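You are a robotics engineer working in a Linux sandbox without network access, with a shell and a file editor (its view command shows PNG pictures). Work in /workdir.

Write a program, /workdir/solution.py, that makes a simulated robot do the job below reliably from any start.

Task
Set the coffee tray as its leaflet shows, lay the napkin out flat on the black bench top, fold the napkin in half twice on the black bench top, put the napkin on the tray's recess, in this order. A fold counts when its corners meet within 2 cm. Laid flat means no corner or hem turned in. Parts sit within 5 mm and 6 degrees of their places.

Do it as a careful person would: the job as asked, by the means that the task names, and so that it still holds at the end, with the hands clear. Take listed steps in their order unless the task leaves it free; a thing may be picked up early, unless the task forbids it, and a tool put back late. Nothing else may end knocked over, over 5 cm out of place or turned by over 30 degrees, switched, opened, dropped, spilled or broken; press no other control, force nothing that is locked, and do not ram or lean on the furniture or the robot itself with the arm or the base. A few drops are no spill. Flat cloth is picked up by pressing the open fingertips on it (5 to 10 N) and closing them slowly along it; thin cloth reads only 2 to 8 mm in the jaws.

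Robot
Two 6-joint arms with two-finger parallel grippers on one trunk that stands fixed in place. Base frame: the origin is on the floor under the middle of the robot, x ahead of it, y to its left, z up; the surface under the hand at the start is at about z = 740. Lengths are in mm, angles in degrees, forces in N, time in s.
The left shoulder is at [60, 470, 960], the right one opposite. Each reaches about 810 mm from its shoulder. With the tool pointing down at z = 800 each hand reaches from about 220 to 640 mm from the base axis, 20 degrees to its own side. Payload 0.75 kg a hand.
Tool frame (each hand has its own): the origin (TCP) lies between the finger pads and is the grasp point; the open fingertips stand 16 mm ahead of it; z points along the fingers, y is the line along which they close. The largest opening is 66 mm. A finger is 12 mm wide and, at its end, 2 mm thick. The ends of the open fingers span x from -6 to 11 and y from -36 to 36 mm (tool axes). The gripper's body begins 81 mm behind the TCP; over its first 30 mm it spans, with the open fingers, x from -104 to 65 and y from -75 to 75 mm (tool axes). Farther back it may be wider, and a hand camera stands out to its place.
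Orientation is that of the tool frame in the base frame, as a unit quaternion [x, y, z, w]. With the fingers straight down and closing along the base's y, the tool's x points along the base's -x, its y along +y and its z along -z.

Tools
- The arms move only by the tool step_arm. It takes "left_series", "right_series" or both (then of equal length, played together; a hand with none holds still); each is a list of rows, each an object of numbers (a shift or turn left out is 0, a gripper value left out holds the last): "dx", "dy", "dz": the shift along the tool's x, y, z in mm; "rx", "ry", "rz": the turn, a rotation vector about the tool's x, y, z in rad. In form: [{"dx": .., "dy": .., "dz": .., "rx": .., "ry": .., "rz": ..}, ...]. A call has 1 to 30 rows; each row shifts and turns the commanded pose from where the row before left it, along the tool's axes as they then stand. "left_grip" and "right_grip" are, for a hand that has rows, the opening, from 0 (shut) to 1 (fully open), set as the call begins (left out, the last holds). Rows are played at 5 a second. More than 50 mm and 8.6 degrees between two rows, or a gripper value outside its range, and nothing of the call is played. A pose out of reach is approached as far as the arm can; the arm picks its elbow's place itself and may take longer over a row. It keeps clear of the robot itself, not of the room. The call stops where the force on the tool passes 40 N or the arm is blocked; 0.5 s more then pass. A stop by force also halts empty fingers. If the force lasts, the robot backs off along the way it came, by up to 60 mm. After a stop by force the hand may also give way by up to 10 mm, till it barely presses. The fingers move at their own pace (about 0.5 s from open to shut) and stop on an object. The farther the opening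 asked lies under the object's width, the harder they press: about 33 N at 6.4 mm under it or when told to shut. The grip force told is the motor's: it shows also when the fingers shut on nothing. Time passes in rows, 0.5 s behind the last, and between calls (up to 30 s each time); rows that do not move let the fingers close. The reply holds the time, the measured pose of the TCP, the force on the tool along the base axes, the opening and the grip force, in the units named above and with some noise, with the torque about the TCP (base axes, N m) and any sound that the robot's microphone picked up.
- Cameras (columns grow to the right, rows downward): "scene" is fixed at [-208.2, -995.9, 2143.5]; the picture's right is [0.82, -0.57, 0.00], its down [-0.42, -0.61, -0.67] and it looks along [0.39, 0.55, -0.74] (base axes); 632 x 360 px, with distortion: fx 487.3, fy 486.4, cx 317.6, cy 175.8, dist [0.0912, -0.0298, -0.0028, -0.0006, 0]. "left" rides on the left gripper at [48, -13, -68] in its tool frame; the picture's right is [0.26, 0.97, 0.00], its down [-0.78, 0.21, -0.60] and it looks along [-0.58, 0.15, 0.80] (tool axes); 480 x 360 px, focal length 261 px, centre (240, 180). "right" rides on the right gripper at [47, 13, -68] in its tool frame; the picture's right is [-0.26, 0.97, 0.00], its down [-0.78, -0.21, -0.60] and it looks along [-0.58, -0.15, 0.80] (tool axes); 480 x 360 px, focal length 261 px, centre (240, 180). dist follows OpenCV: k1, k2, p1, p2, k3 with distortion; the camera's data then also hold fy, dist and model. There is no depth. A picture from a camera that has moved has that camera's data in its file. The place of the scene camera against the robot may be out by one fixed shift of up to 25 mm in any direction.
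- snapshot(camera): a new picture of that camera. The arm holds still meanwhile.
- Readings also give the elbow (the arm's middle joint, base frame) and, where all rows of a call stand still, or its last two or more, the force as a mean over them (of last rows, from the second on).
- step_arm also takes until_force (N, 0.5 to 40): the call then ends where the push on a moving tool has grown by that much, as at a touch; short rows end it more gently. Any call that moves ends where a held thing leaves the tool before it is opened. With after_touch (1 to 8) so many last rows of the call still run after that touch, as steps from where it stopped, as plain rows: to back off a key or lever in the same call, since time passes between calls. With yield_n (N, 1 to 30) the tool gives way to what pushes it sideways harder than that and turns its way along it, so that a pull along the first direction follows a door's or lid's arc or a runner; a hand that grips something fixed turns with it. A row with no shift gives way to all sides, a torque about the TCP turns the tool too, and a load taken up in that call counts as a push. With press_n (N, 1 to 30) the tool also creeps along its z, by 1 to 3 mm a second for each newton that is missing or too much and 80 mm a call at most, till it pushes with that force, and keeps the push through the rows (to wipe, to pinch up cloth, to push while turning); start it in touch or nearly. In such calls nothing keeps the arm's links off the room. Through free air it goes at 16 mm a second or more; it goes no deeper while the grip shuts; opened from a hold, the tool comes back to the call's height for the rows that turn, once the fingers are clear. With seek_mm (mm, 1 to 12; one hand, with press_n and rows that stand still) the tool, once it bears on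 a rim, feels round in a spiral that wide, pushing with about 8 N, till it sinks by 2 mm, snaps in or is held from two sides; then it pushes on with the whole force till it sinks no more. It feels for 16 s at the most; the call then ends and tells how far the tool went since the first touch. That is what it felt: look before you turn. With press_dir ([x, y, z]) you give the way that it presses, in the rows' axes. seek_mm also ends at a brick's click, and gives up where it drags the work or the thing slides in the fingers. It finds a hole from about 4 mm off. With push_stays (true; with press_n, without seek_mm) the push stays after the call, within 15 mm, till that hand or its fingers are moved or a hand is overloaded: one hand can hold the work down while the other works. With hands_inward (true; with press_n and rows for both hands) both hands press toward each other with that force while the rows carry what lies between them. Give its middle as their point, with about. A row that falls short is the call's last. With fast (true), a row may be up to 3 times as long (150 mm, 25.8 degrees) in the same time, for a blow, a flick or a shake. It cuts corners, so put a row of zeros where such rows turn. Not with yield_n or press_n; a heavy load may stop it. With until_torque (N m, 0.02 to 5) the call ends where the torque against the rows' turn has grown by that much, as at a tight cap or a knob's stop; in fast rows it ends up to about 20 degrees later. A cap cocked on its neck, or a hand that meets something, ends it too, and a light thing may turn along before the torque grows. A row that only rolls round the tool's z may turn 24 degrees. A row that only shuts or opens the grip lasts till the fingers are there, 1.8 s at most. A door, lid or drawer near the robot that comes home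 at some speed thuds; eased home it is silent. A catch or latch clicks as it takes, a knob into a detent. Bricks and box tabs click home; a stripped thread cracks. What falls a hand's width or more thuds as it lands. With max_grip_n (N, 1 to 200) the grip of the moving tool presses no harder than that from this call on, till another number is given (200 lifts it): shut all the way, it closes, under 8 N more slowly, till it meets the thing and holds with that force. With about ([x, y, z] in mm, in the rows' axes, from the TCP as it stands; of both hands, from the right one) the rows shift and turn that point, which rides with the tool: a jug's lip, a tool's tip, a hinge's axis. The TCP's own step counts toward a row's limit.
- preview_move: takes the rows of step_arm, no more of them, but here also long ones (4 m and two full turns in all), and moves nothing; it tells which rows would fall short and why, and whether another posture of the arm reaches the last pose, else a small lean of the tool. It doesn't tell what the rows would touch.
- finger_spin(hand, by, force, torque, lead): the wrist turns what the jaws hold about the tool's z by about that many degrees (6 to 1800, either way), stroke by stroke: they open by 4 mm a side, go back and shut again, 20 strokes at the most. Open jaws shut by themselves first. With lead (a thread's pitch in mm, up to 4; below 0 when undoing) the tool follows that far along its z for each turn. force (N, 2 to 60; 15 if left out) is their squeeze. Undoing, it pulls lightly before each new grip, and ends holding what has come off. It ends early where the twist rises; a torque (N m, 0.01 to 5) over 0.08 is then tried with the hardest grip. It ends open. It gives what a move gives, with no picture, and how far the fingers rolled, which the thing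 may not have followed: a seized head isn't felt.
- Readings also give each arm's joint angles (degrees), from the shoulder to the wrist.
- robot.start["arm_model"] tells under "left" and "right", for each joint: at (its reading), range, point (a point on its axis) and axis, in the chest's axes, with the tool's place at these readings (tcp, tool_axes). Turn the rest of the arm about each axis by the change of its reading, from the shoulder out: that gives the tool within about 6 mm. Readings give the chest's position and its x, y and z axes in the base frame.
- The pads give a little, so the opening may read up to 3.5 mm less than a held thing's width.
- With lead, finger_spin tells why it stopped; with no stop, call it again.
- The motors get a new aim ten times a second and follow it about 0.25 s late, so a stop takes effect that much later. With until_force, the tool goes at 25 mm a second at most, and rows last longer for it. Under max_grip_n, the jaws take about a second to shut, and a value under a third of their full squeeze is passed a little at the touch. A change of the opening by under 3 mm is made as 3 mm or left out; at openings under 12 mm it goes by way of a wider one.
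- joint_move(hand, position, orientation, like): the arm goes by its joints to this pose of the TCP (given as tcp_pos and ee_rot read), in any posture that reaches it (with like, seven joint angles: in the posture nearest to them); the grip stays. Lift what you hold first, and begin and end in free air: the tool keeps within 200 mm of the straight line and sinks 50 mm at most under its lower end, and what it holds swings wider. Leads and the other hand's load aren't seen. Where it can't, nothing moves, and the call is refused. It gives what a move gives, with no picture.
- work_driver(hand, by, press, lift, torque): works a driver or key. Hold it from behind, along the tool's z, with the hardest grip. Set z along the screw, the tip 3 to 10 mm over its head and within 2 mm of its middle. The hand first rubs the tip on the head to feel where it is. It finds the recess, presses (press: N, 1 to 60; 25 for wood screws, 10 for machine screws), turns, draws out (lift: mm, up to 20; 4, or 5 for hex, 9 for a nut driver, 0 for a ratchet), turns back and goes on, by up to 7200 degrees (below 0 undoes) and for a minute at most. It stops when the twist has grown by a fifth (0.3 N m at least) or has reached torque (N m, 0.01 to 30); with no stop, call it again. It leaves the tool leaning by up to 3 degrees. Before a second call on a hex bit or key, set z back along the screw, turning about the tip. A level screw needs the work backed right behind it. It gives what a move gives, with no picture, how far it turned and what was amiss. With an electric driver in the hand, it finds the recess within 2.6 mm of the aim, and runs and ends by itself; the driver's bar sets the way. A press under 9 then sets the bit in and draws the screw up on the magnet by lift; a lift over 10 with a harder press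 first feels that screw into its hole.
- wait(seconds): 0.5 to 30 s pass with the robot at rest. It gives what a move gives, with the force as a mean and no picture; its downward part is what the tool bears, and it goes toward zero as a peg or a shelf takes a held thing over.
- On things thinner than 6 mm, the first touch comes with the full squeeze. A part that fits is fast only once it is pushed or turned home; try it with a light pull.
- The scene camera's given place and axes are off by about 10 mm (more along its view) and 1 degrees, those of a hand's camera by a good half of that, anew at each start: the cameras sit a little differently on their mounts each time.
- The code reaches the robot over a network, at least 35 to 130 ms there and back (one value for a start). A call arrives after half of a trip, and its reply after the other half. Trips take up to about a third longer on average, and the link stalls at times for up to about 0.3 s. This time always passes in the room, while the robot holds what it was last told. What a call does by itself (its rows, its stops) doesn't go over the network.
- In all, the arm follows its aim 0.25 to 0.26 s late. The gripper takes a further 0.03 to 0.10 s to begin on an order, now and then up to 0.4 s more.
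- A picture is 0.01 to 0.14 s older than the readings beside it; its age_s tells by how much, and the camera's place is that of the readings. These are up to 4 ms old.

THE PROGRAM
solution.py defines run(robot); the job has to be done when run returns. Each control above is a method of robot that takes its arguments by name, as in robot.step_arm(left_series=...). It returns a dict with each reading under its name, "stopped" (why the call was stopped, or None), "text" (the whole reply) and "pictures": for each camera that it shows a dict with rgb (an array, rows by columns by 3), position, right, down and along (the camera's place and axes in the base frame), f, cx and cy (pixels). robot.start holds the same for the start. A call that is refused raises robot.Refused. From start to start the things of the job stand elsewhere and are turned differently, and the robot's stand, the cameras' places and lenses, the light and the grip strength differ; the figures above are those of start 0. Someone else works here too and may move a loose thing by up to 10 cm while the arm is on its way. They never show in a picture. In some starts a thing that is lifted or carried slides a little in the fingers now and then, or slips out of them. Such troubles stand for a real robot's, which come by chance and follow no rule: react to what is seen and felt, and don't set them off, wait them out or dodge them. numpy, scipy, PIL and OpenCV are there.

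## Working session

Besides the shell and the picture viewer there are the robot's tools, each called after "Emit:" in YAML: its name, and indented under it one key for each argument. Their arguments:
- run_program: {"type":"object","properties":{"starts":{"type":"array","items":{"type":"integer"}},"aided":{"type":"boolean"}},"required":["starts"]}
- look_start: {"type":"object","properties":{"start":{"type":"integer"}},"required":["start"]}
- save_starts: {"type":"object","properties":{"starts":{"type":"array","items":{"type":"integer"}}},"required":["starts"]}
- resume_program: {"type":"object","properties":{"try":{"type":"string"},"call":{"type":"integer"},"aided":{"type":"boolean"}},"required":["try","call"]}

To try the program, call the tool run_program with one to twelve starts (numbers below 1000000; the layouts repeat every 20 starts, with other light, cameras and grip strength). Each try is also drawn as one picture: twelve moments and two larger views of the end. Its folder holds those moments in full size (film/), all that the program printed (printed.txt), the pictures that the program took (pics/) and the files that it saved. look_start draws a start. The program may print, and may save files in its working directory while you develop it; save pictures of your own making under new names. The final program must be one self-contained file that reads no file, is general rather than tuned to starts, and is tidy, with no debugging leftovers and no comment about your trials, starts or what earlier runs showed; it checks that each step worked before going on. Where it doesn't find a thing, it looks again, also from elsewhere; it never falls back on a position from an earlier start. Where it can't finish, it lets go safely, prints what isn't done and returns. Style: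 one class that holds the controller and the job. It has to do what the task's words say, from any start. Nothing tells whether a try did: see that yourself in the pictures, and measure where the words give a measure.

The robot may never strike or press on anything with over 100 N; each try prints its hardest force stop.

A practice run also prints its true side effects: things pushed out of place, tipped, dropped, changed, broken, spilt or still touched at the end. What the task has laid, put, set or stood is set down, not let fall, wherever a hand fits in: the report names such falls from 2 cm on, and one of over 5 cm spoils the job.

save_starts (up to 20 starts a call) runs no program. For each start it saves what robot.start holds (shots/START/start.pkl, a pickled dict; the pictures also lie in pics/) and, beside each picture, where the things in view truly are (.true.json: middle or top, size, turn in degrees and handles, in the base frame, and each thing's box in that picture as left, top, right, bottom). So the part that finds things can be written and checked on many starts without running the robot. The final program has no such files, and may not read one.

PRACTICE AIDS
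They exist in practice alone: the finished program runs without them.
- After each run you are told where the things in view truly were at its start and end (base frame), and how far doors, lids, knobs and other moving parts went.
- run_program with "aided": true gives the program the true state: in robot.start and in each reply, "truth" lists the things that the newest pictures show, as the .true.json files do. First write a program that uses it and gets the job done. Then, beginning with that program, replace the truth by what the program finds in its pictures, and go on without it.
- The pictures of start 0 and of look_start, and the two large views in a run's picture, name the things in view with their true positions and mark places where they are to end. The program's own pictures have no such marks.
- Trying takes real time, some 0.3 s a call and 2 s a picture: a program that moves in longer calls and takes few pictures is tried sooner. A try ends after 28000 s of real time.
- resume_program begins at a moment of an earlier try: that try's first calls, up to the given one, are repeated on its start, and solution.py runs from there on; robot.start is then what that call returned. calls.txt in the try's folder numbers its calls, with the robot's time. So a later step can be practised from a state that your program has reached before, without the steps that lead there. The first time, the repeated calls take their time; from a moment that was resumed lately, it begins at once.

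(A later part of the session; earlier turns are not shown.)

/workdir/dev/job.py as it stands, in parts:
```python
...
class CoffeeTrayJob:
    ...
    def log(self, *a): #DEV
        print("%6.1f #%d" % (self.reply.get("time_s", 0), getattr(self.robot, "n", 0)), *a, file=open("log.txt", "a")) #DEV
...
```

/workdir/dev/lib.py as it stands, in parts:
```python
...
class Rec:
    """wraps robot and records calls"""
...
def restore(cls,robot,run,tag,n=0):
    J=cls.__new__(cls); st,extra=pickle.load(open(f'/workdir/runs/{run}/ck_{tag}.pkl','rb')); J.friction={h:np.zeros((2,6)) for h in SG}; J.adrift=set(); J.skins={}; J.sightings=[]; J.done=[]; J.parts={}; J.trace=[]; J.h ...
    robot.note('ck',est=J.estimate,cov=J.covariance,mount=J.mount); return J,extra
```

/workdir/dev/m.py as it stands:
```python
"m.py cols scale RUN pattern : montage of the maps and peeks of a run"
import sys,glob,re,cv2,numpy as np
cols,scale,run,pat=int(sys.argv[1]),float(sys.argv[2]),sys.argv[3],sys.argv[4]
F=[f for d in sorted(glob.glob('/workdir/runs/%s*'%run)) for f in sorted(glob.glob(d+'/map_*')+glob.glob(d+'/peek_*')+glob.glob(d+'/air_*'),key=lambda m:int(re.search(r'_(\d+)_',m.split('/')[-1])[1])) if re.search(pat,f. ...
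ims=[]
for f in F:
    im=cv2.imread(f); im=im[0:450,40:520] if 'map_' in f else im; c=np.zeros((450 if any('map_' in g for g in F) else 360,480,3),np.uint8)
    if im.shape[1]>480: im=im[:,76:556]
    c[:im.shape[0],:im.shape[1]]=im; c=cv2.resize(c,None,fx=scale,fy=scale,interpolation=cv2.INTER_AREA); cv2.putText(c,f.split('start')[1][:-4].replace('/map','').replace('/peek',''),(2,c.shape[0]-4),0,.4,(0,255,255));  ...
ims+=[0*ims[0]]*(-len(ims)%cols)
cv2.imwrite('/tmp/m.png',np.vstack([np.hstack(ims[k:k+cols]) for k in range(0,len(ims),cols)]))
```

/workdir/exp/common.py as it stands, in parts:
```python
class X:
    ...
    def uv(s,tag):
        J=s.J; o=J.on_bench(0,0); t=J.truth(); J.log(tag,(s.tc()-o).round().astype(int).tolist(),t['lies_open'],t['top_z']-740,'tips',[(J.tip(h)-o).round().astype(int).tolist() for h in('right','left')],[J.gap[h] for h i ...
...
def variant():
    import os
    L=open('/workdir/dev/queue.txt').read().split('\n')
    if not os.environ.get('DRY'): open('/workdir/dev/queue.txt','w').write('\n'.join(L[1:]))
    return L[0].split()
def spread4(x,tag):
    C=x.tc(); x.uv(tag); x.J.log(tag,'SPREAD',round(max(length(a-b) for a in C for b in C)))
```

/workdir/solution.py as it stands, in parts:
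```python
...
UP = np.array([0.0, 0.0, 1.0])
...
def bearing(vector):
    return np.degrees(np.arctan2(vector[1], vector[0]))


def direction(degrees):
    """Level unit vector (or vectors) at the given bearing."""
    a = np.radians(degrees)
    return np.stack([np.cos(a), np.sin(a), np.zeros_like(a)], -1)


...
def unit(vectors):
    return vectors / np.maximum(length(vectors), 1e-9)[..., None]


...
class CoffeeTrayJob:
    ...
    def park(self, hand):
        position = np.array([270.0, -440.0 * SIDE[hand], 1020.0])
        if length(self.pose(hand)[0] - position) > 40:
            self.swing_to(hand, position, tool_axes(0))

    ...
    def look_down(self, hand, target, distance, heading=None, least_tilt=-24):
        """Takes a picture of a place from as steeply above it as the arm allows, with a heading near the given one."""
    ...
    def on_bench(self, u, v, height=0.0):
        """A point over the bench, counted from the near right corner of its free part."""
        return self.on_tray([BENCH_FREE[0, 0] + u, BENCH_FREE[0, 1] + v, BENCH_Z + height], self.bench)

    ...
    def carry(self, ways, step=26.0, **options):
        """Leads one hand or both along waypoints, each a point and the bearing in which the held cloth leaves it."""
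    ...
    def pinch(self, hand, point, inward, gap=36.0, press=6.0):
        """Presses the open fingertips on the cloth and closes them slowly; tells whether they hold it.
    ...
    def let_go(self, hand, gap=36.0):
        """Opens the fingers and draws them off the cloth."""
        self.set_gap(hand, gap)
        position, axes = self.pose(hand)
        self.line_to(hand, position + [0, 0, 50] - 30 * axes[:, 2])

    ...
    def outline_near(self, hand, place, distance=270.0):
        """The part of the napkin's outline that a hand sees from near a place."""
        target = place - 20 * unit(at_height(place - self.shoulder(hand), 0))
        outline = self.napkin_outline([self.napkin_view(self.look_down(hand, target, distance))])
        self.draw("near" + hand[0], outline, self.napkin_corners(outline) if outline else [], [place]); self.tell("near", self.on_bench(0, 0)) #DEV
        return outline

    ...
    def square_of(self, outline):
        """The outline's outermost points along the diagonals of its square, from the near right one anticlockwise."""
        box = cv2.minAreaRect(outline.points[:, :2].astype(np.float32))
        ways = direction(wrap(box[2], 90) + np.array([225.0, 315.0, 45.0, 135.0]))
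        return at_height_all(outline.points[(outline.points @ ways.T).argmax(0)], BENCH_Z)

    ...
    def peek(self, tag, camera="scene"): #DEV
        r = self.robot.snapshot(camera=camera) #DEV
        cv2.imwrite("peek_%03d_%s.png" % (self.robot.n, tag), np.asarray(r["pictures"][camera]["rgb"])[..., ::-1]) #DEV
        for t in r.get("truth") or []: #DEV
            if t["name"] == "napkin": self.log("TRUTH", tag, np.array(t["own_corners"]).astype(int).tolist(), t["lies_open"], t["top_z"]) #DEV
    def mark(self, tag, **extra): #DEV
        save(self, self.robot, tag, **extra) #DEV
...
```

Emit:
resume_program:
  try: "068_start7"
  call: 249
  aided: true

```text
start 7: the program ran to its end; ended at 504 s after 14 calls; force stops 0; side effects: none; picture: runs/071_start7/film.png
truly, at the start (base frame, mm): small water glass middle [581.0, -346.0, 776.0], turned -99.0 degrees; brass candle dish middle [508.0, -340.0, 746.0], turned -91.0 degrees; mini pumpkin middle [552.0, -435.0, 763.0], turned -37.0 degrees; red sugar pot middle [428.0, -341.0, 759.0], turned -105.0 degrees; little cream jug middle [346.0, -338.0, 766.0], turned 2.0 degrees; little saucer middle [395.0, -426.0, 748.0], turned -90.0 degrees; green coffee cup middle [302.0, -416.0, 765.0], turned -82.0 degrees; wooden sugar lid middle [465.0, -420.0, 753.0], turned -90.0 degrees; night light candle middle [730.0, -271.0, 751.0], turned -150.0 degrees; napkin middle [502.0, 84.0, 755.0], its own corners [[531.0, 180.0, 741.0], [486.0, 103.0, 740.0], [418.0, 3.0, 741.0], [510.0, 64.0, 776.0]], 23% lying open; black bench top top [545.0, -67.0, 740.0], turned 90.0 degrees; tray's recess top [391.0, -172.0, 748.0], turned -90.0 degrees; stem tape middle [475.0, -535.0, 749.0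], turned -90.0 degrees; raffia spool middle [395.0, -535.0, 754.0], turned -90.0 degrees; votive middle [555.0, -530.0, 753.0], turned -90.0 degrees; oak coffee tray middle [460.0, -172.0, 749.0], turned -90.0 degrees
truly, at the end (base frame, mm): small water glass middle [581.0, -346.0, 776.0], turned -99.0 degrees; brass candle dish middle [508.0, -340.0, 746.0], turned -91.0 degrees; mini pumpkin middle [552.0, -435.0, 763.0], turned -37.0 degrees; red sugar pot middle [428.0, -341.0, 759.0], turned -105.0 degrees; little cream jug middle [346.0, -338.0, 766.0], turned 2.0 degrees; little saucer middle [395.0, -426.0, 748.0], turned -90.0 degrees; green coffee cup middle [302.0, -416.0, 765.0], turned -82.0 degrees; wooden sugar lid middle [465.0, -420.0, 753.0], turned -90.0 degrees; night light candle middle [730.0, -271.0, 751.0], turned -150.0 degrees; napkin middle [354.0, 51.0, 748.0], its own corners [[312.0, 138.0, 741.0], [311.0, 147.0, 750.0], [276.0, 116.0, 746.0], [326.0, 104.0, 742.0]], 25% lying open; tray's recess top [391.0, -172.0, 748.0], turned -90.0 degrees; pin frog middle [315.0, -535.0, 750.0], turned -90.0 degrees; raffia spool middle [395.0, -535.0, 754.0], turned -90.0 degrees; stem tape middle [475.0, -535.0, 749.0], turned -90.0 degrees; oak coffee tray middle [460.0, -172.0, 749.0], turned -90.0 degrees; brown box inner wall middle [430.0, -632.0, 741.0], turned to -0.0 degrees (shut 90.0, open 0.0)
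truly, parts that move: brown box inner wall turns from 90 (shut) to 0 (open) degrees: -0 at the start, -0 to -0 on the way, -0 at the end
```

Emit:
resume_program:
  try: "068_start7"
  call: 249
  aided: true

```text
start 7: the program ran to its end; ended at 504 s after 15 calls; force stops 0; side effects: none; picture: runs/072_start7/film.png
truly, at the start (base frame, mm): small water glass middle [581.0, -346.0, 776.0], turned -99.0 degrees; brass candle dish middle [508.0, -340.0, 746.0], turned -91.0 degrees; mini pumpkin middle [552.0, -435.0, 763.0], turned -37.0 degrees; red sugar pot middle [428.0, -341.0, 759.0], turned -105.0 degrees; little cream jug middle [346.0, -338.0, 766.0], turned 2.0 degrees; little saucer middle [395.0, -426.0, 748.0], turned -90.0 degrees; green coffee cup middle [302.0, -416.0, 765.0], turned -82.0 degrees; wooden sugar lid middle [465.0, -420.0, 753.0], turned -90.0 degrees; night light candle middle [730.0, -271.0, 751.0], turned -150.0 degrees; napkin middle [502.0, 84.0, 755.0], its own corners [[531.0, 180.0, 741.0], [486.0, 103.0, 740.0], [418.0, 3.0, 741.0], [510.0, 64.0, 776.0]], 23% lying open; black bench top top [545.0, -67.0, 740.0], turned 90.0 degrees; tray's recess top [391.0, -172.0, 748.0], turned -90.0 degrees; stem tape middle [475.0, -535.0, 749.0], turned -90.0 degrees; raffia spool middle [395.0, -535.0, 754.0], turned -90.0 degrees; votive middle [555.0, -530.0, 753.0], turned -90.0 degrees; oak coffee tray middle [460.0, -172.0, 749.0], turned -90.0 degrees
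truly, at the end (base frame, mm): small water glass middle [581.0, -346.0, 776.0], turned -99.0 degrees; brass candle dish middle [508.0, -340.0, 746.0], turned -91.0 degrees; mini pumpkin middle [552.0, -435.0, 763.0], turned -37.0 degrees; red sugar pot middle [428.0, -341.0, 759.0], turned -105.0 degrees; little cream jug middle [346.0, -338.0, 766.0], turned 2.0 degrees; little saucer middle [395.0, -426.0, 748.0], turned -90.0 degrees; green coffee cup middle [302.0, -416.0, 765.0], turned -82.0 degrees; wooden sugar lid middle [465.0, -420.0, 753.0], turned -90.0 degrees; night light candle middle [730.0, -271.0, 751.0], turned -150.0 degrees; napkin middle [368.0, 39.0, 747.0], its own corners [[279.0, 85.0, 747.0], [335.0, 108.0, 764.0], [377.0, 110.0, 751.0], [287.0, 84.0, 741.0]], 23% lying open; black bench top top [545.0, -67.0, 740.0], turned 90.0 degrees; tray's recess top [391.0, -172.0, 748.0], turned -90.0 degrees; pin frog middle [315.0, -535.0, 750.0], turned -90.0 degrees; raffia spool middle [395.0, -535.0, 754.0], turned -90.0 degrees; oak coffee tray middle [460.0, -172.0, 749.0], turned -90.0 degrees; stem tape middle [475.0, -535.0, 749.0], turned -90.0 degrees
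truly, parts that move: brown box inner wall turns from 90 (shut) to 0 (open) degrees: -0 at the start, -0 to -0 on the way, -0 at the end
```

```bash
cd /workdir; cat > dev/f.sh <<'E'
#!/bin/bash
# f.sh pattern RUN... : terse lines
p=$1; shift
for r in "$@"; do for d in /workdir/runs/${r}_*; do echo "== $(basename $d)"; grep -hE "$p" $d/log.txt | grep -v CHECKPOINT | sed -E 's/^ *[0-9.]+ //;s/, /,/g;s/np.float64//g;s/np.int64//g;s/(\.[0-9])[0-9]*/\1/g;s/\.0\b//g;s/tips \[\[[-0-9]+,-3[0-9]+,2[0-9]+\],/L[/' | cut -c1-${W:-150}; done; done
E
chmod +x dev/f.sh; dev/f.sh "VARIANT|mid |hang2|f2 " 069 070 071 072; python3 dev/m.py 4 0.7 "0[67][9012]" "_c"
```

```text
== 069_start7
#249 VARIANT ['50','44','10','0','190']
#257 mid [[21,61,7],[45,310,2],[46,300,7],[23,60,12]] 0.4 30 L[[93,180,1]] [35.5,6.7]
#258 hang2 [[50,305,74],[48,312,72],[36,333,92],[56,296,74]] 0 212 L[[120,331,190]] [35.5,2.4]
#264 f2 [[45,161,1],[38,163,10],[40,153,12],[50,156,1]] 0.2 18 L[[47,143,169]] [35.5,66]
#264 f2 SPREAD 17
== 070_start7
#249 VARIANT ['74','44','10','0','190']
#257 mid [[33,53,7],[52,312,2],[53,302,7],[36,53,12]] 0.4 26 L[[117,177,1]] [35.5,2.6]
#258 hang2 [[47,328,60],[53,331,55],[43,346,68],[53,303,60]] 0 204 L[[120,332,190]] [35.5,2.4]
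#264 f2 [[47,180,1],[49,186,8],[50,180,11],[44,175,1]] 0.2 18 L[[50,162,168]] [35.5,65.5]
#264 f2 SPREAD 14
== 071_start7
#249 VARIANT ['100','44','10','0','200']
#256 mid [[37,49,7],[66,317,3],[68,302,6],[39,48,10]] 0.4 20 L[[143,174,1]] [35.5,1.9]
#257 hang2 [[76,314,46],[80,324,42],[84,353,66],[69,303,52]] 0.1 212 L[[120,331,198]] [35.5,1.9]
#263 f2 [[57,193,1],[56,202,10],[21,171,6],[71,159,2]] 0.2 33 L[[56,163,168]] [35.5,65.8]
#263 f2 SPREAD 52
== 072_start7
#249 VARIANT ['74','66','10','0','190']
#257 mid [[29,73,7],[49,297,2],[51,287,8],[32,73,11]] 0.3 39 L[[118,178,1]] [35.5,2.9]
#258 hang2 [[32,312,86],[62,368,79],[81,382,88],[39,297,85]] 0.1 220 L[[119,331,190]] [35.5,2.4]
#264 f2 [[24,140,7],[80,163,24],[122,165,11],[32,139,1]] 0.2 33 L[[68,133,168]] [35.5,66]
#264 f2 SPREAD 101
```

View /tmp/m.png

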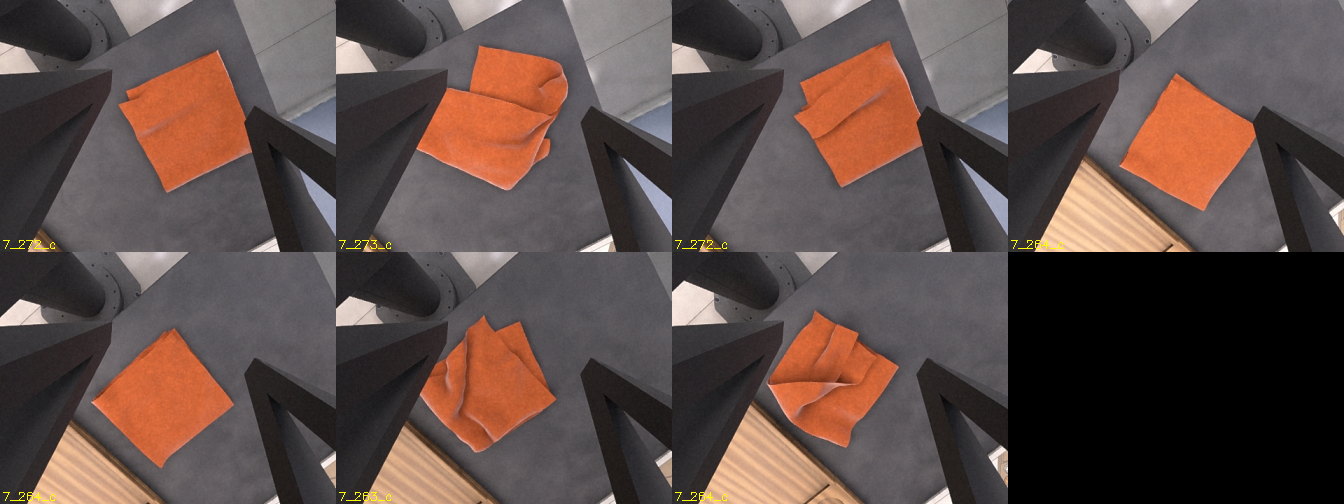

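```bash
cd /workdir
cat > exp/t1.py <<'E'
exec(open('/workdir/exp/common.py').read())
def run(robot):
    V=variant(); robot=Rec(robot); J,e=restore(CoffeeTrayJob,robot,'070_start7','f2',264); x=X(J,robot); J.log('VARIANT',V)
    d,gap,press,w,hz=map(float,V[:5])
    J.park('left'); o=J.outline_near('right',J.on_bench(120,110),330); S=J.square_of(o); J.log('square',[(p-J.on_bench(0,0))[:2].round().tolist() for p in S])
    a=unit(S[2]+S[3]-S[0]-S[1]); edge=(S[0]+S[1])/2; way=bearing(a)
    m=edge+d*a; J.pinch('right',m,way+w,gap,press); x.uv('mid')
    g=J.on_bench(136,-117-72+d,8)
    J.carry({'right':[(m+(hz*.6)*UP-10*a,way+w),(m+hz*UP-35*a,way+w),(g+70*direction(90)+(hz-8)*UP,90+w)]},rest=1); x.uv('over'); J.peek('o','right')
    J.carry({'right':[(g+15*direction(90)+20*UP,90+w),(g+10*UP,90+w)]},step=14,rest=2); x.uv('laid'); J.let_go('right')
    J.look_down('right',J.on_bench(120,-117),300); J.peek('c','right'); spread4(x,'f3'); J.mark('f3')
E
python3 dev/build.py exp/t1.py; printf '20 40 10 -90 50\n25 36 10 0 50\n' > dev/queue.txt; grep -c . solution.py
```

```text
1642
```

Emit:
resume_program:
  try: "070_start7"
  call: 264
  aided: true

```text
start 7: the program ran to its end; ended at 535 s after 19 calls; force stops 0; side effects: none; picture: runs/073_start7/film.png
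truly, at the start (base frame, mm): small water glass middle [581.0, -346.0, 776.0], turned -99.0 degrees; brass candle dish middle [508.0, -340.0, 746.0], turned -91.0 degrees; mini pumpkin middle [552.0, -435.0, 763.0], turned -37.0 degrees; red sugar pot middle [428.0, -341.0, 759.0], turned -105.0 degrees; little cream jug middle [346.0, -338.0, 766.0], turned 2.0 degrees; little saucer middle [395.0, -426.0, 748.0], turned -90.0 degrees; green coffee cup middle [302.0, -416.0, 765.0], turned -82.0 degrees; wooden sugar lid middle [465.0, -420.0, 753.0], turned -90.0 degrees; night light candle middle [730.0, -271.0, 751.0], turned -150.0 degrees; napkin middle [502.0, 84.0, 755.0], its own corners [[531.0, 180.0, 741.0], [486.0, 103.0, 740.0], [418.0, 3.0, 741.0], [510.0, 64.0, 776.0]], 23% lying open; black bench top top [545.0, -67.0, 740.0], turned 90.0 degrees; tray's recess top [391.0, -172.0, 748.0], turned -90.0 degrees; stem tape middle [475.0, -535.0, 749.0], turned -90.0 degrees; raffia spool middle [395.0, -535.0, 754.0], turned -90.0 degrees; votive middle [555.0, -530.0, 753.0], turned -90.0 degrees; oak coffee tray middle [460.0, -172.0, 749.0], turned -90.0 degrees
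truly, at the end (base frame, mm): small water glass middle [581.0, -346.0, 776.0], turned -99.0 degrees; brass candle dish middle [508.0, -340.0, 746.0], turned -91.0 degrees; mini pumpkin middle [552.0, -435.0, 763.0], turned -37.0 degrees; red sugar pot middle [428.0, -341.0, 759.0], turned -105.0 degrees; little cream jug middle [346.0, -338.0, 766.0], turned 2.0 degrees; little saucer middle [395.0, -426.0, 748.0], turned -90.0 degrees; green coffee cup middle [302.0, -416.0, 765.0], turned -82.0 degrees; wooden sugar lid middle [465.0, -420.0, 753.0], turned -90.0 degrees; night light candle middle [730.0, -271.0, 751.0], turned -150.0 degrees; napkin middle [386.0, -189.0, 752.0], its own corners [[322.0, -116.0, 750.0], [324.0, -115.0, 758.0], [323.0, -122.0, 761.0], [321.0, -116.0, 749.0]], 24% lying open; black bench top top [545.0, -67.0, 740.0], turned 90.0 degrees; tray's recess top [391.0, -172.0, 748.0], turned -90.0 degrees; oak coffee tray middle [460.0, -172.0, 749.0], turned -90.0 degrees; pin frog middle [315.0, -535.0, 750.0], turned -90.0 degrees; raffia spool middle [395.0, -535.0, 754.0], turned -90.0 degrees; stem tape middle [475.0, -535.0, 749.0], turned -90.0 degrees
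truly, parts that move: brown box inner wall turns from 90 (shut) to 0 (open) degrees: -0 at the start, -0 to -0 on the way, -0 at the end
```

Emit:
resume_program:
  try: "070_start7"
  call: 264
  aided: true

```text
start 7: the program ran to its end; ended at 533 s after 19 calls; force stops 0; side effects: none; picture: runs/074_start7/film.png
truly, at the start (base frame, mm): small water glass middle [581.0, -346.0, 776.0], turned -99.0 degrees; brass candle dish middle [508.0, -340.0, 746.0], turned -91.0 degrees; mini pumpkin middle [552.0, -435.0, 763.0], turned -37.0 degrees; red sugar pot middle [428.0, -341.0, 759.0], turned -105.0 degrees; little cream jug middle [346.0, -338.0, 766.0], turned 2.0 degrees; little saucer middle [395.0, -426.0, 748.0], turned -90.0 degrees; green coffee cup middle [302.0, -416.0, 765.0], turned -82.0 degrees; wooden sugar lid middle [465.0, -420.0, 753.0], turned -90.0 degrees; night light candle middle [730.0, -271.0, 751.0], turned -150.0 degrees; napkin middle [502.0, 84.0, 755.0], its own corners [[531.0, 180.0, 741.0], [486.0, 103.0, 740.0], [418.0, 3.0, 741.0], [510.0, 64.0, 776.0]], 23% lying open; black bench top top [545.0, -67.0, 740.0], turned 90.0 degrees; tray's recess top [391.0, -172.0, 748.0], turned -90.0 degrees; stem tape middle [475.0, -535.0, 749.0], turned -90.0 degrees; raffia spool middle [395.0, -535.0, 754.0], turned -90.0 degrees; votive middle [555.0, -530.0, 753.0], turned -90.0 degrees; oak coffee tray middle [460.0, -172.0, 749.0], turned -90.0 degrees
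truly, at the end (base frame, mm): small water glass middle [581.0, -346.0, 776.0], turned -99.0 degrees; brass candle dish middle [508.0, -340.0, 746.0], turned -91.0 degrees; mini pumpkin middle [552.0, -435.0, 763.0], turned -37.0 degrees; red sugar pot middle [428.0, -341.0, 759.0], turned -105.0 degrees; little cream jug middle [346.0, -338.0, 766.0], turned 2.0 degrees; little saucer middle [395.0, -426.0, 748.0], turned -90.0 degrees; green coffee cup middle [302.0, -416.0, 765.0], turned -82.0 degrees; wooden sugar lid middle [465.0, -420.0, 753.0], turned -90.0 degrees; night light candle middle [730.0, -271.0, 751.0], turned -150.0 degrees; napkin middle [400.0, -162.0, 753.0], its own corners [[360.0, -70.0, 751.0], [366.0, -68.0, 760.0], [367.0, -93.0, 758.0], [355.0, -72.0, 749.0]], 26% lying open; black bench top top [545.0, -67.0, 740.0], turned 90.0 degrees; tray's recess top [391.0, -172.0, 748.0], turned -90.0 degrees; oak coffee tray middle [460.0, -172.0, 749.0], turned -90.0 degrees; pin frog middle [315.0, -535.0, 750.0], turned -90.0 degrees; raffia spool middle [395.0, -535.0, 754.0], turned -90.0 degrees; stem tape middle [475.0, -535.0, 749.0], turned -90.0 degrees
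truly, parts that move: brown box inner wall turns from 90 (shut) to 0 (open) degrees: -0 at the start, -0 to -0 on the way, -0 at the end
```

```bash
cd /workdir; dev/f.sh "VARIANT|square|firm|mid |over|laid|f3 " 073 074; python3 dev/m.py 4 0.7 "07[34]" "_[co]"
```

```text
== 073_start7
#264 VARIANT ['20','40','10','-90','50']
#267 square [[56,44],[202,44],[195,188],[53,190]]
#275 firm right 9.8 [ 0.3 -2.9  2.6] [-3.7,-5.9,13.9] 2 2 0
#275 mid [[49,168,1],[50,170,9],[50,161,12],[46,163,1]] 0.2 28 tips [[128,61,3],[14,496,263]] [9.8,65.5]
#276 over [[65,-11,13],[67,-10,20],[66,-17,21],[64,-11,11]] 0.1 68 tips [[139,-101,51],[14,496,263]] [5,65.5]
#278 laid [[67,-62,10],[69,-61,18],[68,-68,21],[67,-61,9]] 0.2 37 tips [[137,-170,19],[14,496,263]] [5,65.5]
#283 f3 [[67,-61,10],[69,-60,18],[68,-67,21],[66,-61,9]] 0.2 27 tips [[66,-129,191],[13,496,263]] [66,65.5]
#283 f3 SPREAD 14
== 074_start7
#264 VARIANT ['25','36','10','0','50']
#267 square [[55,43],[202,44],[194,189],[53,190]]
#275 firm right 3.1 [-1.3 -0.3  2.1] [-5.6,-8.4,13.3] 92 92 0
#275 mid [[47,179,1],[50,184,11],[53,168,9],[44,174,1]] 0.2 28 tips [[126,68,2],[13,496,263]] [3.1,65.5]
#276 over [[93,35,1],[99,42,7],[103,20,21],[89,32,1]] 0.2 71 tips [[138,-96,51],[13,497,263]] [1.7,65.5]
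#278 laid [[105,-15,11],[111,-13,20],[112,-39,17],[100,-17,9]] 0.2 44 tips [[137,-166,20],[13,497,263]] [1.7,65.5]
#283 f3 [[105,-15,11],[111,-13,20],[112,-38,18],[100,-17,9]] 0.2 36 tips [[66,-129,192],[13,497,263]] [65.5,65.5]
#283 f3 SPREAD 26
```

View /tmp/m.png

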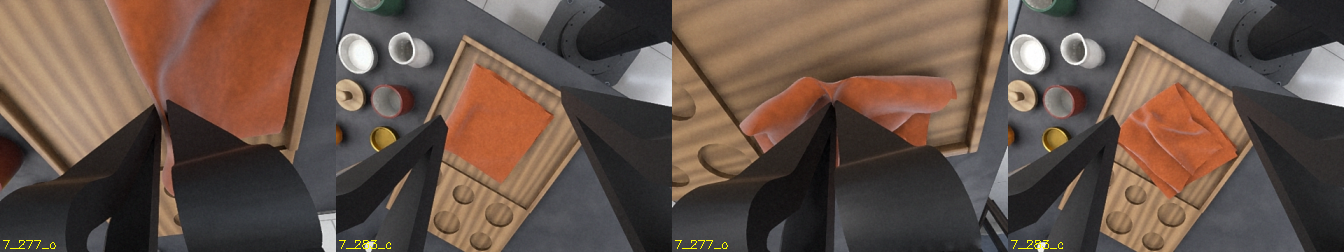

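```bash
cd /workdir; ls runs | grep -E "^05[2-4]" | tr '\n' ' '; W=170 dev/f.sh "hem |lowest|clamp|STOPPED|hang" 054 | head -70; ls exp; cat exp/flat4.py
```

```text
052_start0 052_start13 052_start2 052_start4 052_start5 052_start9 053_start0 053_start11 053_start13 053_start2 053_start4 053_start5 053_start7 053_start9 054_start0 054_start11 054_start2 054_start4 054_start5 054_start9 == 054_start0
#43 hem 21 [277. 181.]
#56 TRUTH hang [[-28,-22,-90],[10,33,-103],[25,-43,-122],[-66,-22,-161]] 0.1 1266
#56 lowest False
#60 TRUTH hang [[-29,-22,-90],[10,33,-103],[25,-42,-122],[-67,-22,-161]] 0.1 1267
#60 lowest False
#64 TRUTH hang [[-29,-22,-90],[10,33,-103],[25,-42,-122],[-67,-22,-161]] 0.1 1268
#64 lowest False
#72 hem 40 [110.  77.]
#85 hem 64 [183.  99.]
#97 TRUTH hang [[48,-11,-175],[-41,11,-102],[-14,12,-108],[4,-47,-198]] 0.1 1253
#97 lowest [  -2.  -38. -186.]
#100 clamp 0 [ 2.  2. -2.]
#105 TRUTH hang [[43,-2,-176],[-42,12,-101],[-15,14,-107],[4,-50,-203]] 0.1 1256
#105 lowest [  -2.  -39. -189.]
#108 clamp 0 [ 2.  1. -1.]
#113 TRUTH hang [[37,4,-178],[-43,14,-102],[-19,14,-107],[5,-47,-205]] 0.1 1257
#113 lowest [   4.  -32. -192.]
#116 clamp 0 [-0.  2. -1.]
#125 hem 61 [108. 121.]
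#137 TRUTH hang [[-23,52,-255],[-3,29,-20],[-31,33,-165],[7,-50,-320]] 0.1 1252
#137 lowest [  13.  -59. -303.]
#140 clamp 1.4 [-0.  2. -3.]
#206 STOPPED None ['row 1 (row 1: the arm is stretched; short by 0 mm and 3 degrees)']
== 054_start11
#46 hem 22 [232.  62.]
#59 hem 21 [233.  56.]
#74 TRUTH hang [[32,-61,-305],[-9,22,-243],[-24,16,-62],[12,45,-116]] 0.1 1248
#74 lowest [  78.   75. -357.]
#76 STOPPED None ["row 1 (row 1: the arm can't take that pose from this posture; short by 9 mm and 2 degrees)"]
#77 clamp 0 [-36. -65.  24.]
#83 TRUTH hang [[-98,-198,-189],[-56,-61,-237],[-9,10,-68],[20,37,-122]] 0.1 1251
#83 lowest [  29.  -11. -225.]
#86 clamp 1.7 [ 1.  0. -1.]
#142 hem 23 [240. 310.]
#155 hem 27 [166. 209.]
#168 hem 32 [261. 250.]
#182 hem 44 [240.  78.]
#195 TRUTH hang [[22,17,-132],[51,-15,-74],[-14,-95,-209],[-42,38,-257]] 0.1 1259
#195 lowest [ -13.   70. -249.]
#198 clamp 0 [ 1.  1. -3.]
#203 TRUTH hang [[40,6,-132],[52,-30,-73],[27,-70,-213],[-47,37,-258]] 0.1 1262
#203 lowest [   8.   87. -258.]
#206 clamp 0 [ 1. -1. -1.]
#211 TRUTH hang [[25,3,-138],[46,-29,-78],[3,-60,-221],[-84,-75,-236]] 0.1 1262
#211 lowest [  -3.    0. -291.]
#214 clamp 0 [ 2.  2. -4.]
#215 STOPPED None ['row 1 (row 1: joint 4 at its end (1 is at the shoulder); short by 4 mm and 0 degrees)']
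#224 hem 46 [61. 46.]
#238 TRUTH hang [[-29,-70,-208],[-4,-15,-114],[-12,-6,-70],[54,-31,-160]] 0.1 1260
#238 lowest [ -18.  -52. -189.]
#241 clamp 0 [ 2.  1. -5.]
#246 TRUTH hang [[-38,-97,-204],[0,-14,-114],[-10,-6,-70],[53,-30,-160]] 0.1 1259
#246 lowest [ -17.  -55. -189.]
#249 clamp 0 [ 0.  3. -0.]
#254 TRUTH hang [[-38,-99,-204],[0,-15,-114],[-9,-7,-70],[53,-30,-160]] 0.1 1259
#254 lowest [ -17.  -57. -189.]
#257 clamp 0 [ 2.  0. -2.]
== 054_start2
#45 hem 30 [100. 129.]
#57 TRUTH hang [[-6,-78,-268],[40,-38,-298],[-14,40,-164],[21,33,-57]] 0.1 1246
#57 lowest [  69.   85. -327.]
#60 clamp 0 [ 2.  1. -1.]
#65 TRUTH hang [[-30,-37,-326],[1,56,-327],[0,-38,-129],[0,51,-109]] 0.1 1233
#65 lowest [  51.   87. -342.]
#67 STOPPED None ["row 3 (row 3: the arm can't take that pose from this posture; short by 17 mm and 0 degrees)"]
#68 clamp 0 [-22. -32.  34.]
#74 TRUTH hang [[-143,-119,-202],[-8,26,-329],[-71,-22,-129],[-18,-8,-118]] 0.1 1234
#74 lowest [  86.   87. -396.]
#76 STOPPED None ['row 2 (row 2: joint 6 at its end (1 is at the shoulder); short by 7 mm and 1 degrees)']
cloth1.py
cloth2.py
cloth3.py
cloth4.py
cloth5.py
cloth6.py
cloth7.py
common.py
d1.py
f1.py
f2.py
f3.py
f4.py
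f5.py
f6.py
flat0.py
flat1.py
flat2.py
flat3.py
flat4.py
hang.py
k1.py
p1.py
p2.py
p3.py
p4.py
r1.py
r2.py
r3.py
r4.py
r5.py
r6.py
r7.py
r8.py
s1.py
s2.py
shape.py
t1.py
exec(open('/workdir/exp/common.py').read())
def run(robot):
    J,x=begin(robot)
    for k in range(3):
        o=J.survey_napkin(); J.mark('c%d'%k)
        if J.take_hem(o) and J.lay_toward(262):
            J.let_go('left')
            if J.turn_round(J.survey_napkin()): J.lay_toward()
        J.release()
    o=J.survey_napkin(); J.mark('c9')
```

```bash
cd /workdir; python3 dev/m.py 8 0.4 "054_start[02]" "(air_0[0-9]|map_0[0-8])"; python3 -c "
import cv2; print(cv2.imread('/tmp/m.png').shape)"; W=170 dev/f.sh "hem |firm" 054 | head -30
```

```text
(540, 1536, 3)
== 054_start0
#43 hem 21 [277. 181.]
#50 firm left 2.4 [2.2  0.1 3.3] [-5.5,3.6,7.3] -146 34 0
#72 hem 40 [110.  77.]
#79 firm left 4.1 [ 2.9 -0.3  4.8] [2.1,-2,8.6] -77 -77 0
#85 hem 64 [183.  99.]
#92 firm left 2 [ 0.5 -1.2  3.6] [-0.2,0.4,8.2] -165 15 0
#125 hem 61 [108. 121.]
#132 firm left 2 [-0.9 -3.5   2.5] [-1.2,0.2,7.7] -26 -26 0
#155 firm right 2 [-2.8  1.7  3.4 ] [-5.3,-7.7,10.4] 58 58 15
#172 firm left 2.4 [ 1.4 -2.2  1.8 ] [6.3,-5.8,11.1] 141 -39 3
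#194 firm right 1.7 [5 0 4.9] [0.7,3.9,8.3] 33 39 30
#203 firm left 2 [ 1.9 -0.9  1.9] [1,-1,13.1] -40 -40 0
== 054_start11
#46 hem 22 [232.  62.]
#53 firm left 5.4 [-0.6 -0.9  3.1] [2.1,-1.9,12.3] 71 -109 0
#59 hem 21 [233.  56.]
#68 firm left 2.4 [-0.1 -0.2  3.4] [-3.2,1.9,10.2] 66 -114 0
#100 firm right 8.5 [-4.7   6.4  4.8] [2.7,5.9,9.2] 55 61 21
#118 firm left 2.7 [ 1.2 -1.1  3.1] [1.4,-0.7,10.4] -111 69 0
#142 hem 23 [240. 310.]
#149 firm left 8.5 [3.5 0.8 3.3] [1.6,0.8,7.4] -65 -65 0
#155 hem 27 [166. 209.]
#162 firm left 3.1 [1.5 0.3 2.8] [-1.7,1.9,9.8] -1 -1 0
#168 hem 32 [261. 250.]
#176 firm left 5.1 [-1 -3  3.2] [-0.9,0.5,10] 164 -16 0
#182 hem 44 [240.  78.]
#189 firm left 2 [ 0.1 -0.4   2.4] [5.1,-4.1,9.9] 137 -43 0
#224 hem 46 [61. 46.]
#231 firm left 2 [ 1.8 -1.3  3] [0.1,0.7,8.6] 65 -115 0
```

View /tmp/m.png

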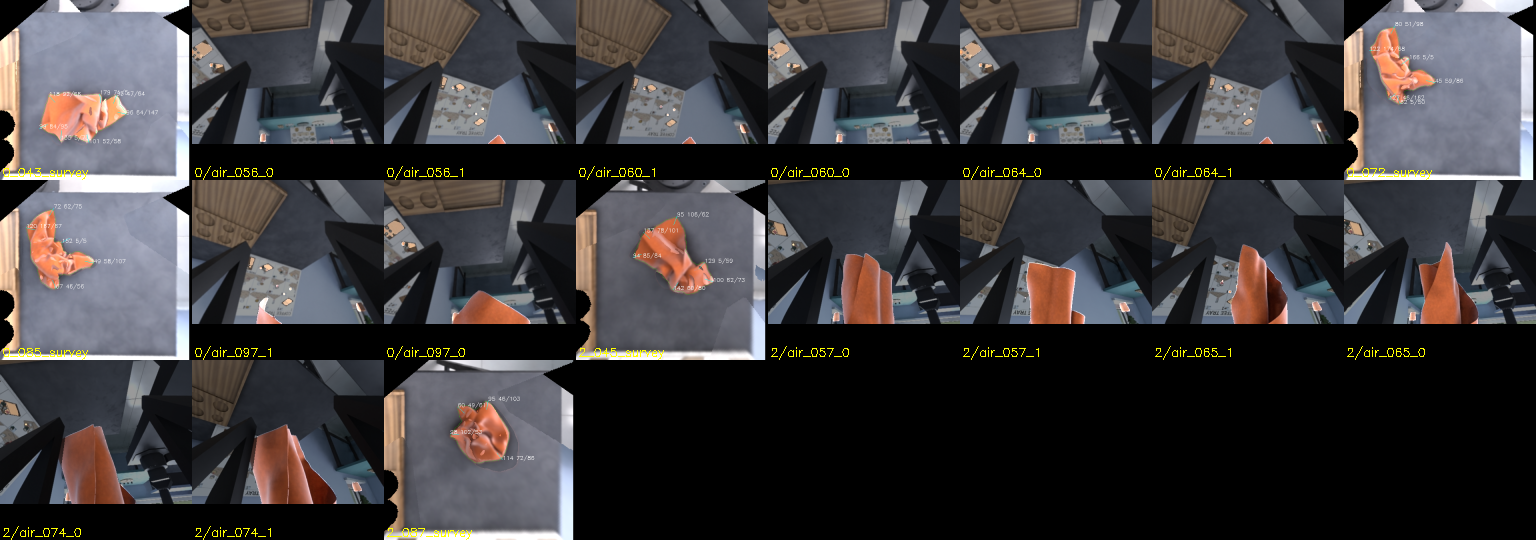

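```bash
cd /workdir; cat dev/all.py | head -20; grep -n "def \|^$" dev/65_spread_loop.py | grep def; grep -n "def " dev/65_spread_old.py; ls runs/053_start0 | head -50 | tr '\n' ' '; grep -n "def take_hem" -B42 -A22 runs/053_start0/solution.py 2>/dev/null | head -100
```

```text
"all.py cols scale pattern rundir... : one row per run of its maps matching pattern"
import sys,glob,re,cv2,numpy as np
cols,scale,pat=int(sys.argv[1]),float(sys.argv[2]),sys.argv[3]; rows=[]
D=[d for a in sys.argv[4:] for d in sorted(glob.glob('/workdir/runs/%s*'%a),key=lambda d:int(d.split('start')[1]))]
for d in D:
    M=sorted([m for m in glob.glob(d+'/map_*') if re.search(pat,m.split('/')[-1])],key=lambda m:int(re.search(r'map_(\d+)',m)[1])); row=[]
    for m in M[:cols]:
        im=cv2.imread(m)[10:440,50:510]
        im=cv2.resize(im,None,fx=scale,fy=scale,interpolation=cv2.INTER_AREA); cv2.putText(im,d.split('start')[1]+' '+m.split('map_')[1][:-4],(2,im.shape[0]-4),0,.4,(0,255,255)); row.append(im)
    if row: rows.append(np.hstack(row+[0*row[0]]*(cols-len(row))))
cv2.imwrite('/tmp/m.png',np.vstack(rows))
4:    def survey_napkin(self):
15:    def corner_flaw(corner):
19:    def corner_at(self, hand, corner):
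33:    def hold_point(corner, deeper=0.0):
37:    def within_reach(self, hand, corner, askew=90.0):
41:    def take_corner(self, hand, corner):
52:    def tow_route(self, corner, goal):
68:    def tow(self, route, force=7.0):
79:    def first_corner(self, outline):
102:    def second_corner(self, outline, first):
117:    def hoist(self, spacing, stroke, heading):
128:    def lay_toward(self, spacing):
134:    def lay_away(self, spacing):
139:    def release(self):
150:    def heap_up(self, outline):
159:    def lay_again(self, outline):
184:    def square_of(self, outline):
190:    def drag(self, point, shift, skim=0.0):
4:    def survey_napkin(self):
13:    def corner_flaw(corner):
17:    def corners_seen(self, hand, place, distance=260):
26:    def hold_point(corner, beside=0.0, deeper=0.0):
31:    def take_corner(self, hand, place, within=30.0, beside=0.0):
43:    def trail_out(self):
56:    def hoist(self, spacing, stroke, headings, v=55.0):
67:    def lay_toward(self, spacing):
72:    def lay_away(self, spacing):
83:    def find_hem(self, corner):
109:    def near_corners(self, outline):
115:    def take_near_corners(self, corners):
119:    def release(self):
126:    def four_corners(outline):
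132:    def drag(self, point, shift, skim=0.0):
147:    def tow_route(self, start, way, goal):
162:    def tow(self, corner, goal, gap=22.0, force=7.0):
calls.txt ck_c0.pkl ck_c1.pkl ck_c2.pkl ck_cal.pkl ck_h0.pkl film film.png log.pkl log.txt map_045_survey.png map_047_nearl.png map_059_nearr.png map_075_nearr.png map_094_survey.png map_096_nearl.png map_108_nearr.png map_110_nearr.png map_112_nearr.png map_119_survey.png pics printed.txt solution.py 1603-        marks = list(np.linspace(first, stroke[0], 2 + int(abs(stroke[0][3] - first[3]) / 25))) + list(stroke[1:])
1604-        self.carry({hand: [(self.on_bench(u, v, z) - side * spacing / 2 * direction(line), line + 90 - side * (90 + splay))
1605-                           for u, v, z, line in marks] for hand, side in SIDE.items()}, rest=1)
1606-        return all(map(self.holds_cloth, SIDE))
1607-
1608-    def lay_toward(self, spacing=246.0):
1609-        """Lays the napkin down toward the robot, by the two corners that the hands hold."""
1610-        stroke = ((300, 325), (375, 300), (375, 295), (375, 290), (325, 240), (85, 12), (50, 4))
1611-        laid = self.hoist(spacing, [(u, 55 + spacing / 2, z, 90) for u, z in stroke], 45.0)
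1612-        self.tell("laid", self.on_bench(0, 0)) #DEV
1613-        return laid
1614-
1615-    def lay_away(self, spacing=246.0):
1616-        """Lays the napkin down away from the robot, so that its free hem comes to lie nearest."""
1617-        stroke = ((60, 325), (0, 305), (0, 300), (0, 295), (50, 240), (165, 125), (210, 85))
1618-        self.hoist(spacing, [(u, 55 + spacing / 2, z, 90) for u, z in stroke], -35.0)
1619-        self.let_go("right")
1620-        self.carry({"left": [(self.on_bench(280, 55 + spacing, 6), 235)]})
1621-        self.let_go("left")
1622-
1623-    def offer_corner(self):
1624-        """Lays the napkin, held across its diagonal, so that a hanging corner lands within the right hand's reach."""
1625-        spacing = np.clip(length(self.tip("left") - self.tip("right")), 240, 330)
1626-        stroke = ((30, 35, 310), (-12, 3, 290), (-12, 3, 220), (40, 44, 215), (130, 115, 125))
1627-        self.hoist(spacing, [(u, v, z, 128) for u, v, z in stroke], 0.0)
1628-        self.tell("offer %d" % spacing, self.on_bench(0, 0)) #DEV
1629-        self.carry({"left": [(self.on_bench(55, 275, 60), 308)], "right": [(self.on_bench(205, 75, 90), 128)]})
1630-        self.let_go("right")
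1631-        return self.holds_cloth("left")
1632-
1633-    def release(self):
1634-        """Lets go with the right hand, then sets down what the left one holds."""
1635-        if self.gap["right"] < 20:
1636-            self.let_go("right")
1637-        self.park("right")
1638-        if self.gap["left"] < 20:
1639-            if self.tip("left")[2] > BENCH_Z + 25 and self.holds_cloth("left"):
1640-                u, v, _ = self.tip("left") - self.on_bench(0, 0)
1641-                place = self.on_bench(np.clip(u + 30, 120, 300), np.clip(v, 120, 300), 14)
1642-                self.carry({"left": [(place, self.heading["left"] - self.twist["left"])]})
1643-            self.let_go("left")
1644-
1645:    def take_hem(self, outline):
1646-        """Works from any heap to a hold on two neighbouring corners."""
1647-        lowest = lambda corner: corner.tip @ direction(38.0) + self.corner_flaw(corner)
1648-        return (self.take_best_corner(outline) and self.trail_out() and self.take_tail() and self.offer_corner()
1649-                and self.take_corner("right", self.on_bench(45, 50), 100.0, lowest))
1650-
1651-    def square_of(self, outline):
1652-        """The outline's outermost points along the diagonals of its square, from the near right one anticlockwise."""
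1653-        box = cv2.minAreaRect(outline.points[:, :2].astype(np.float32))
1654-        ways = direction(wrap(box[2], 90) + np.array([225.0, 315.0, 45.0, 135.0]))
1655-        return at_height_all(outline.points[(outline.points @ ways.T).argmax(0)], BENCH_Z)
1656-
1657-    def drag(self, point, shift, skim=0.0):
1658-        """Draws the napkin along by the left hand's shut fingertips, which first skim up to `point` over it."""
1659-        way = unit(shift)
1660-        poses = [self.pinch_pose("left", place, bearing(way)) for place in (point - skim * way, point + shift)]
1661-        if None in poses:
1662-            return False
1663-        self.heading["left"], axes = max(poses, key=lambda pose: pose[1][2, 2])
1664-        self.hover("left", point - skim * way, axes, 0, 4.0)
1665-        self.line_to("left", point + 3 * UP - axes @ TIP, axes, step=10, rest=1)
1666-        self.bear_down("left", 4.0, BENCH_Z + 2)
1667-        self.slide("left", shift, 4.0, rest=1)
```

```bash
cd /workdir; sed -n '/def take_best_corner/,/def hoist/p' runs/053_start0/solution.py | head -60; python3 dev/all.py 9 0.36 "." 053_start0 053_start2 053_start4 053_start5 053_start7 053_start9
```

```text
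    def take_best_corner(self, outline):
        """Pinches the napkin with the left hand where it looks most like one of its corners."""
        corners = [c for c in self.napkin_corners(outline) if self.within_reach("left", c)]
        return any(self.take_corner("left", c.tip) for c in sorted(corners, key=self.corner_flaw)[:3])

    def trail_out(self):
        """Lifts the napkin by the left hand's hold and lays it out at length, its tail within the right hand's reach."""
        start, inward = self.tip("left"), self.heading["left"] - self.twist["left"]
        stroke = ((0, 5, 425), (-15, -5, 400), (-15, -5, 355), (40, 40, 350), (310, 268, 25), (330, 285, 20))
        rise = [(start + 70 * UP, inward), (at_height(0.5 * (start + self.on_bench(120, 140)), BENCH_Z + 430), 220)]
        self.carry({"left": rise + [(self.on_bench(*point), 220) for point in stroke]}, rest=1)
        return self.holds_cloth("left")

    def take_tail(self):
        """Pinches the trailing end with the right hand, a little beside its tip."""
        for attempt in range(3):
            outline = self.outline_near("right", self.on_bench(70, 65), 300)
            if outline is None:
                return False
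            points = at_height_all(outline.points, BENCH_Z)
            points = np.roll(points, -np.argmax(length(points - self.tip("left"))), 0)
            for beside in range(60 - 15 * attempt, 0, -10):
                edge = unit(points[beside + 15] - points[beside - 15])
                point = points[beside] + 22 * np.cross(UP, edge)
                inward = bearing(self.tip("left") - point)
                if self.pinch_pose("right", point, inward):
                    self.log("tail", (points[0] - self.on_bench(0, 0))[:2].round(), beside) #DEV
                    if self.pinch("right", point, inward, 36 + 4 * attempt, 6 + attempt):
                        return True
                    self.let_go("right")
                    break
        return False

    def hoist(self, spacing, stroke, splay):
```

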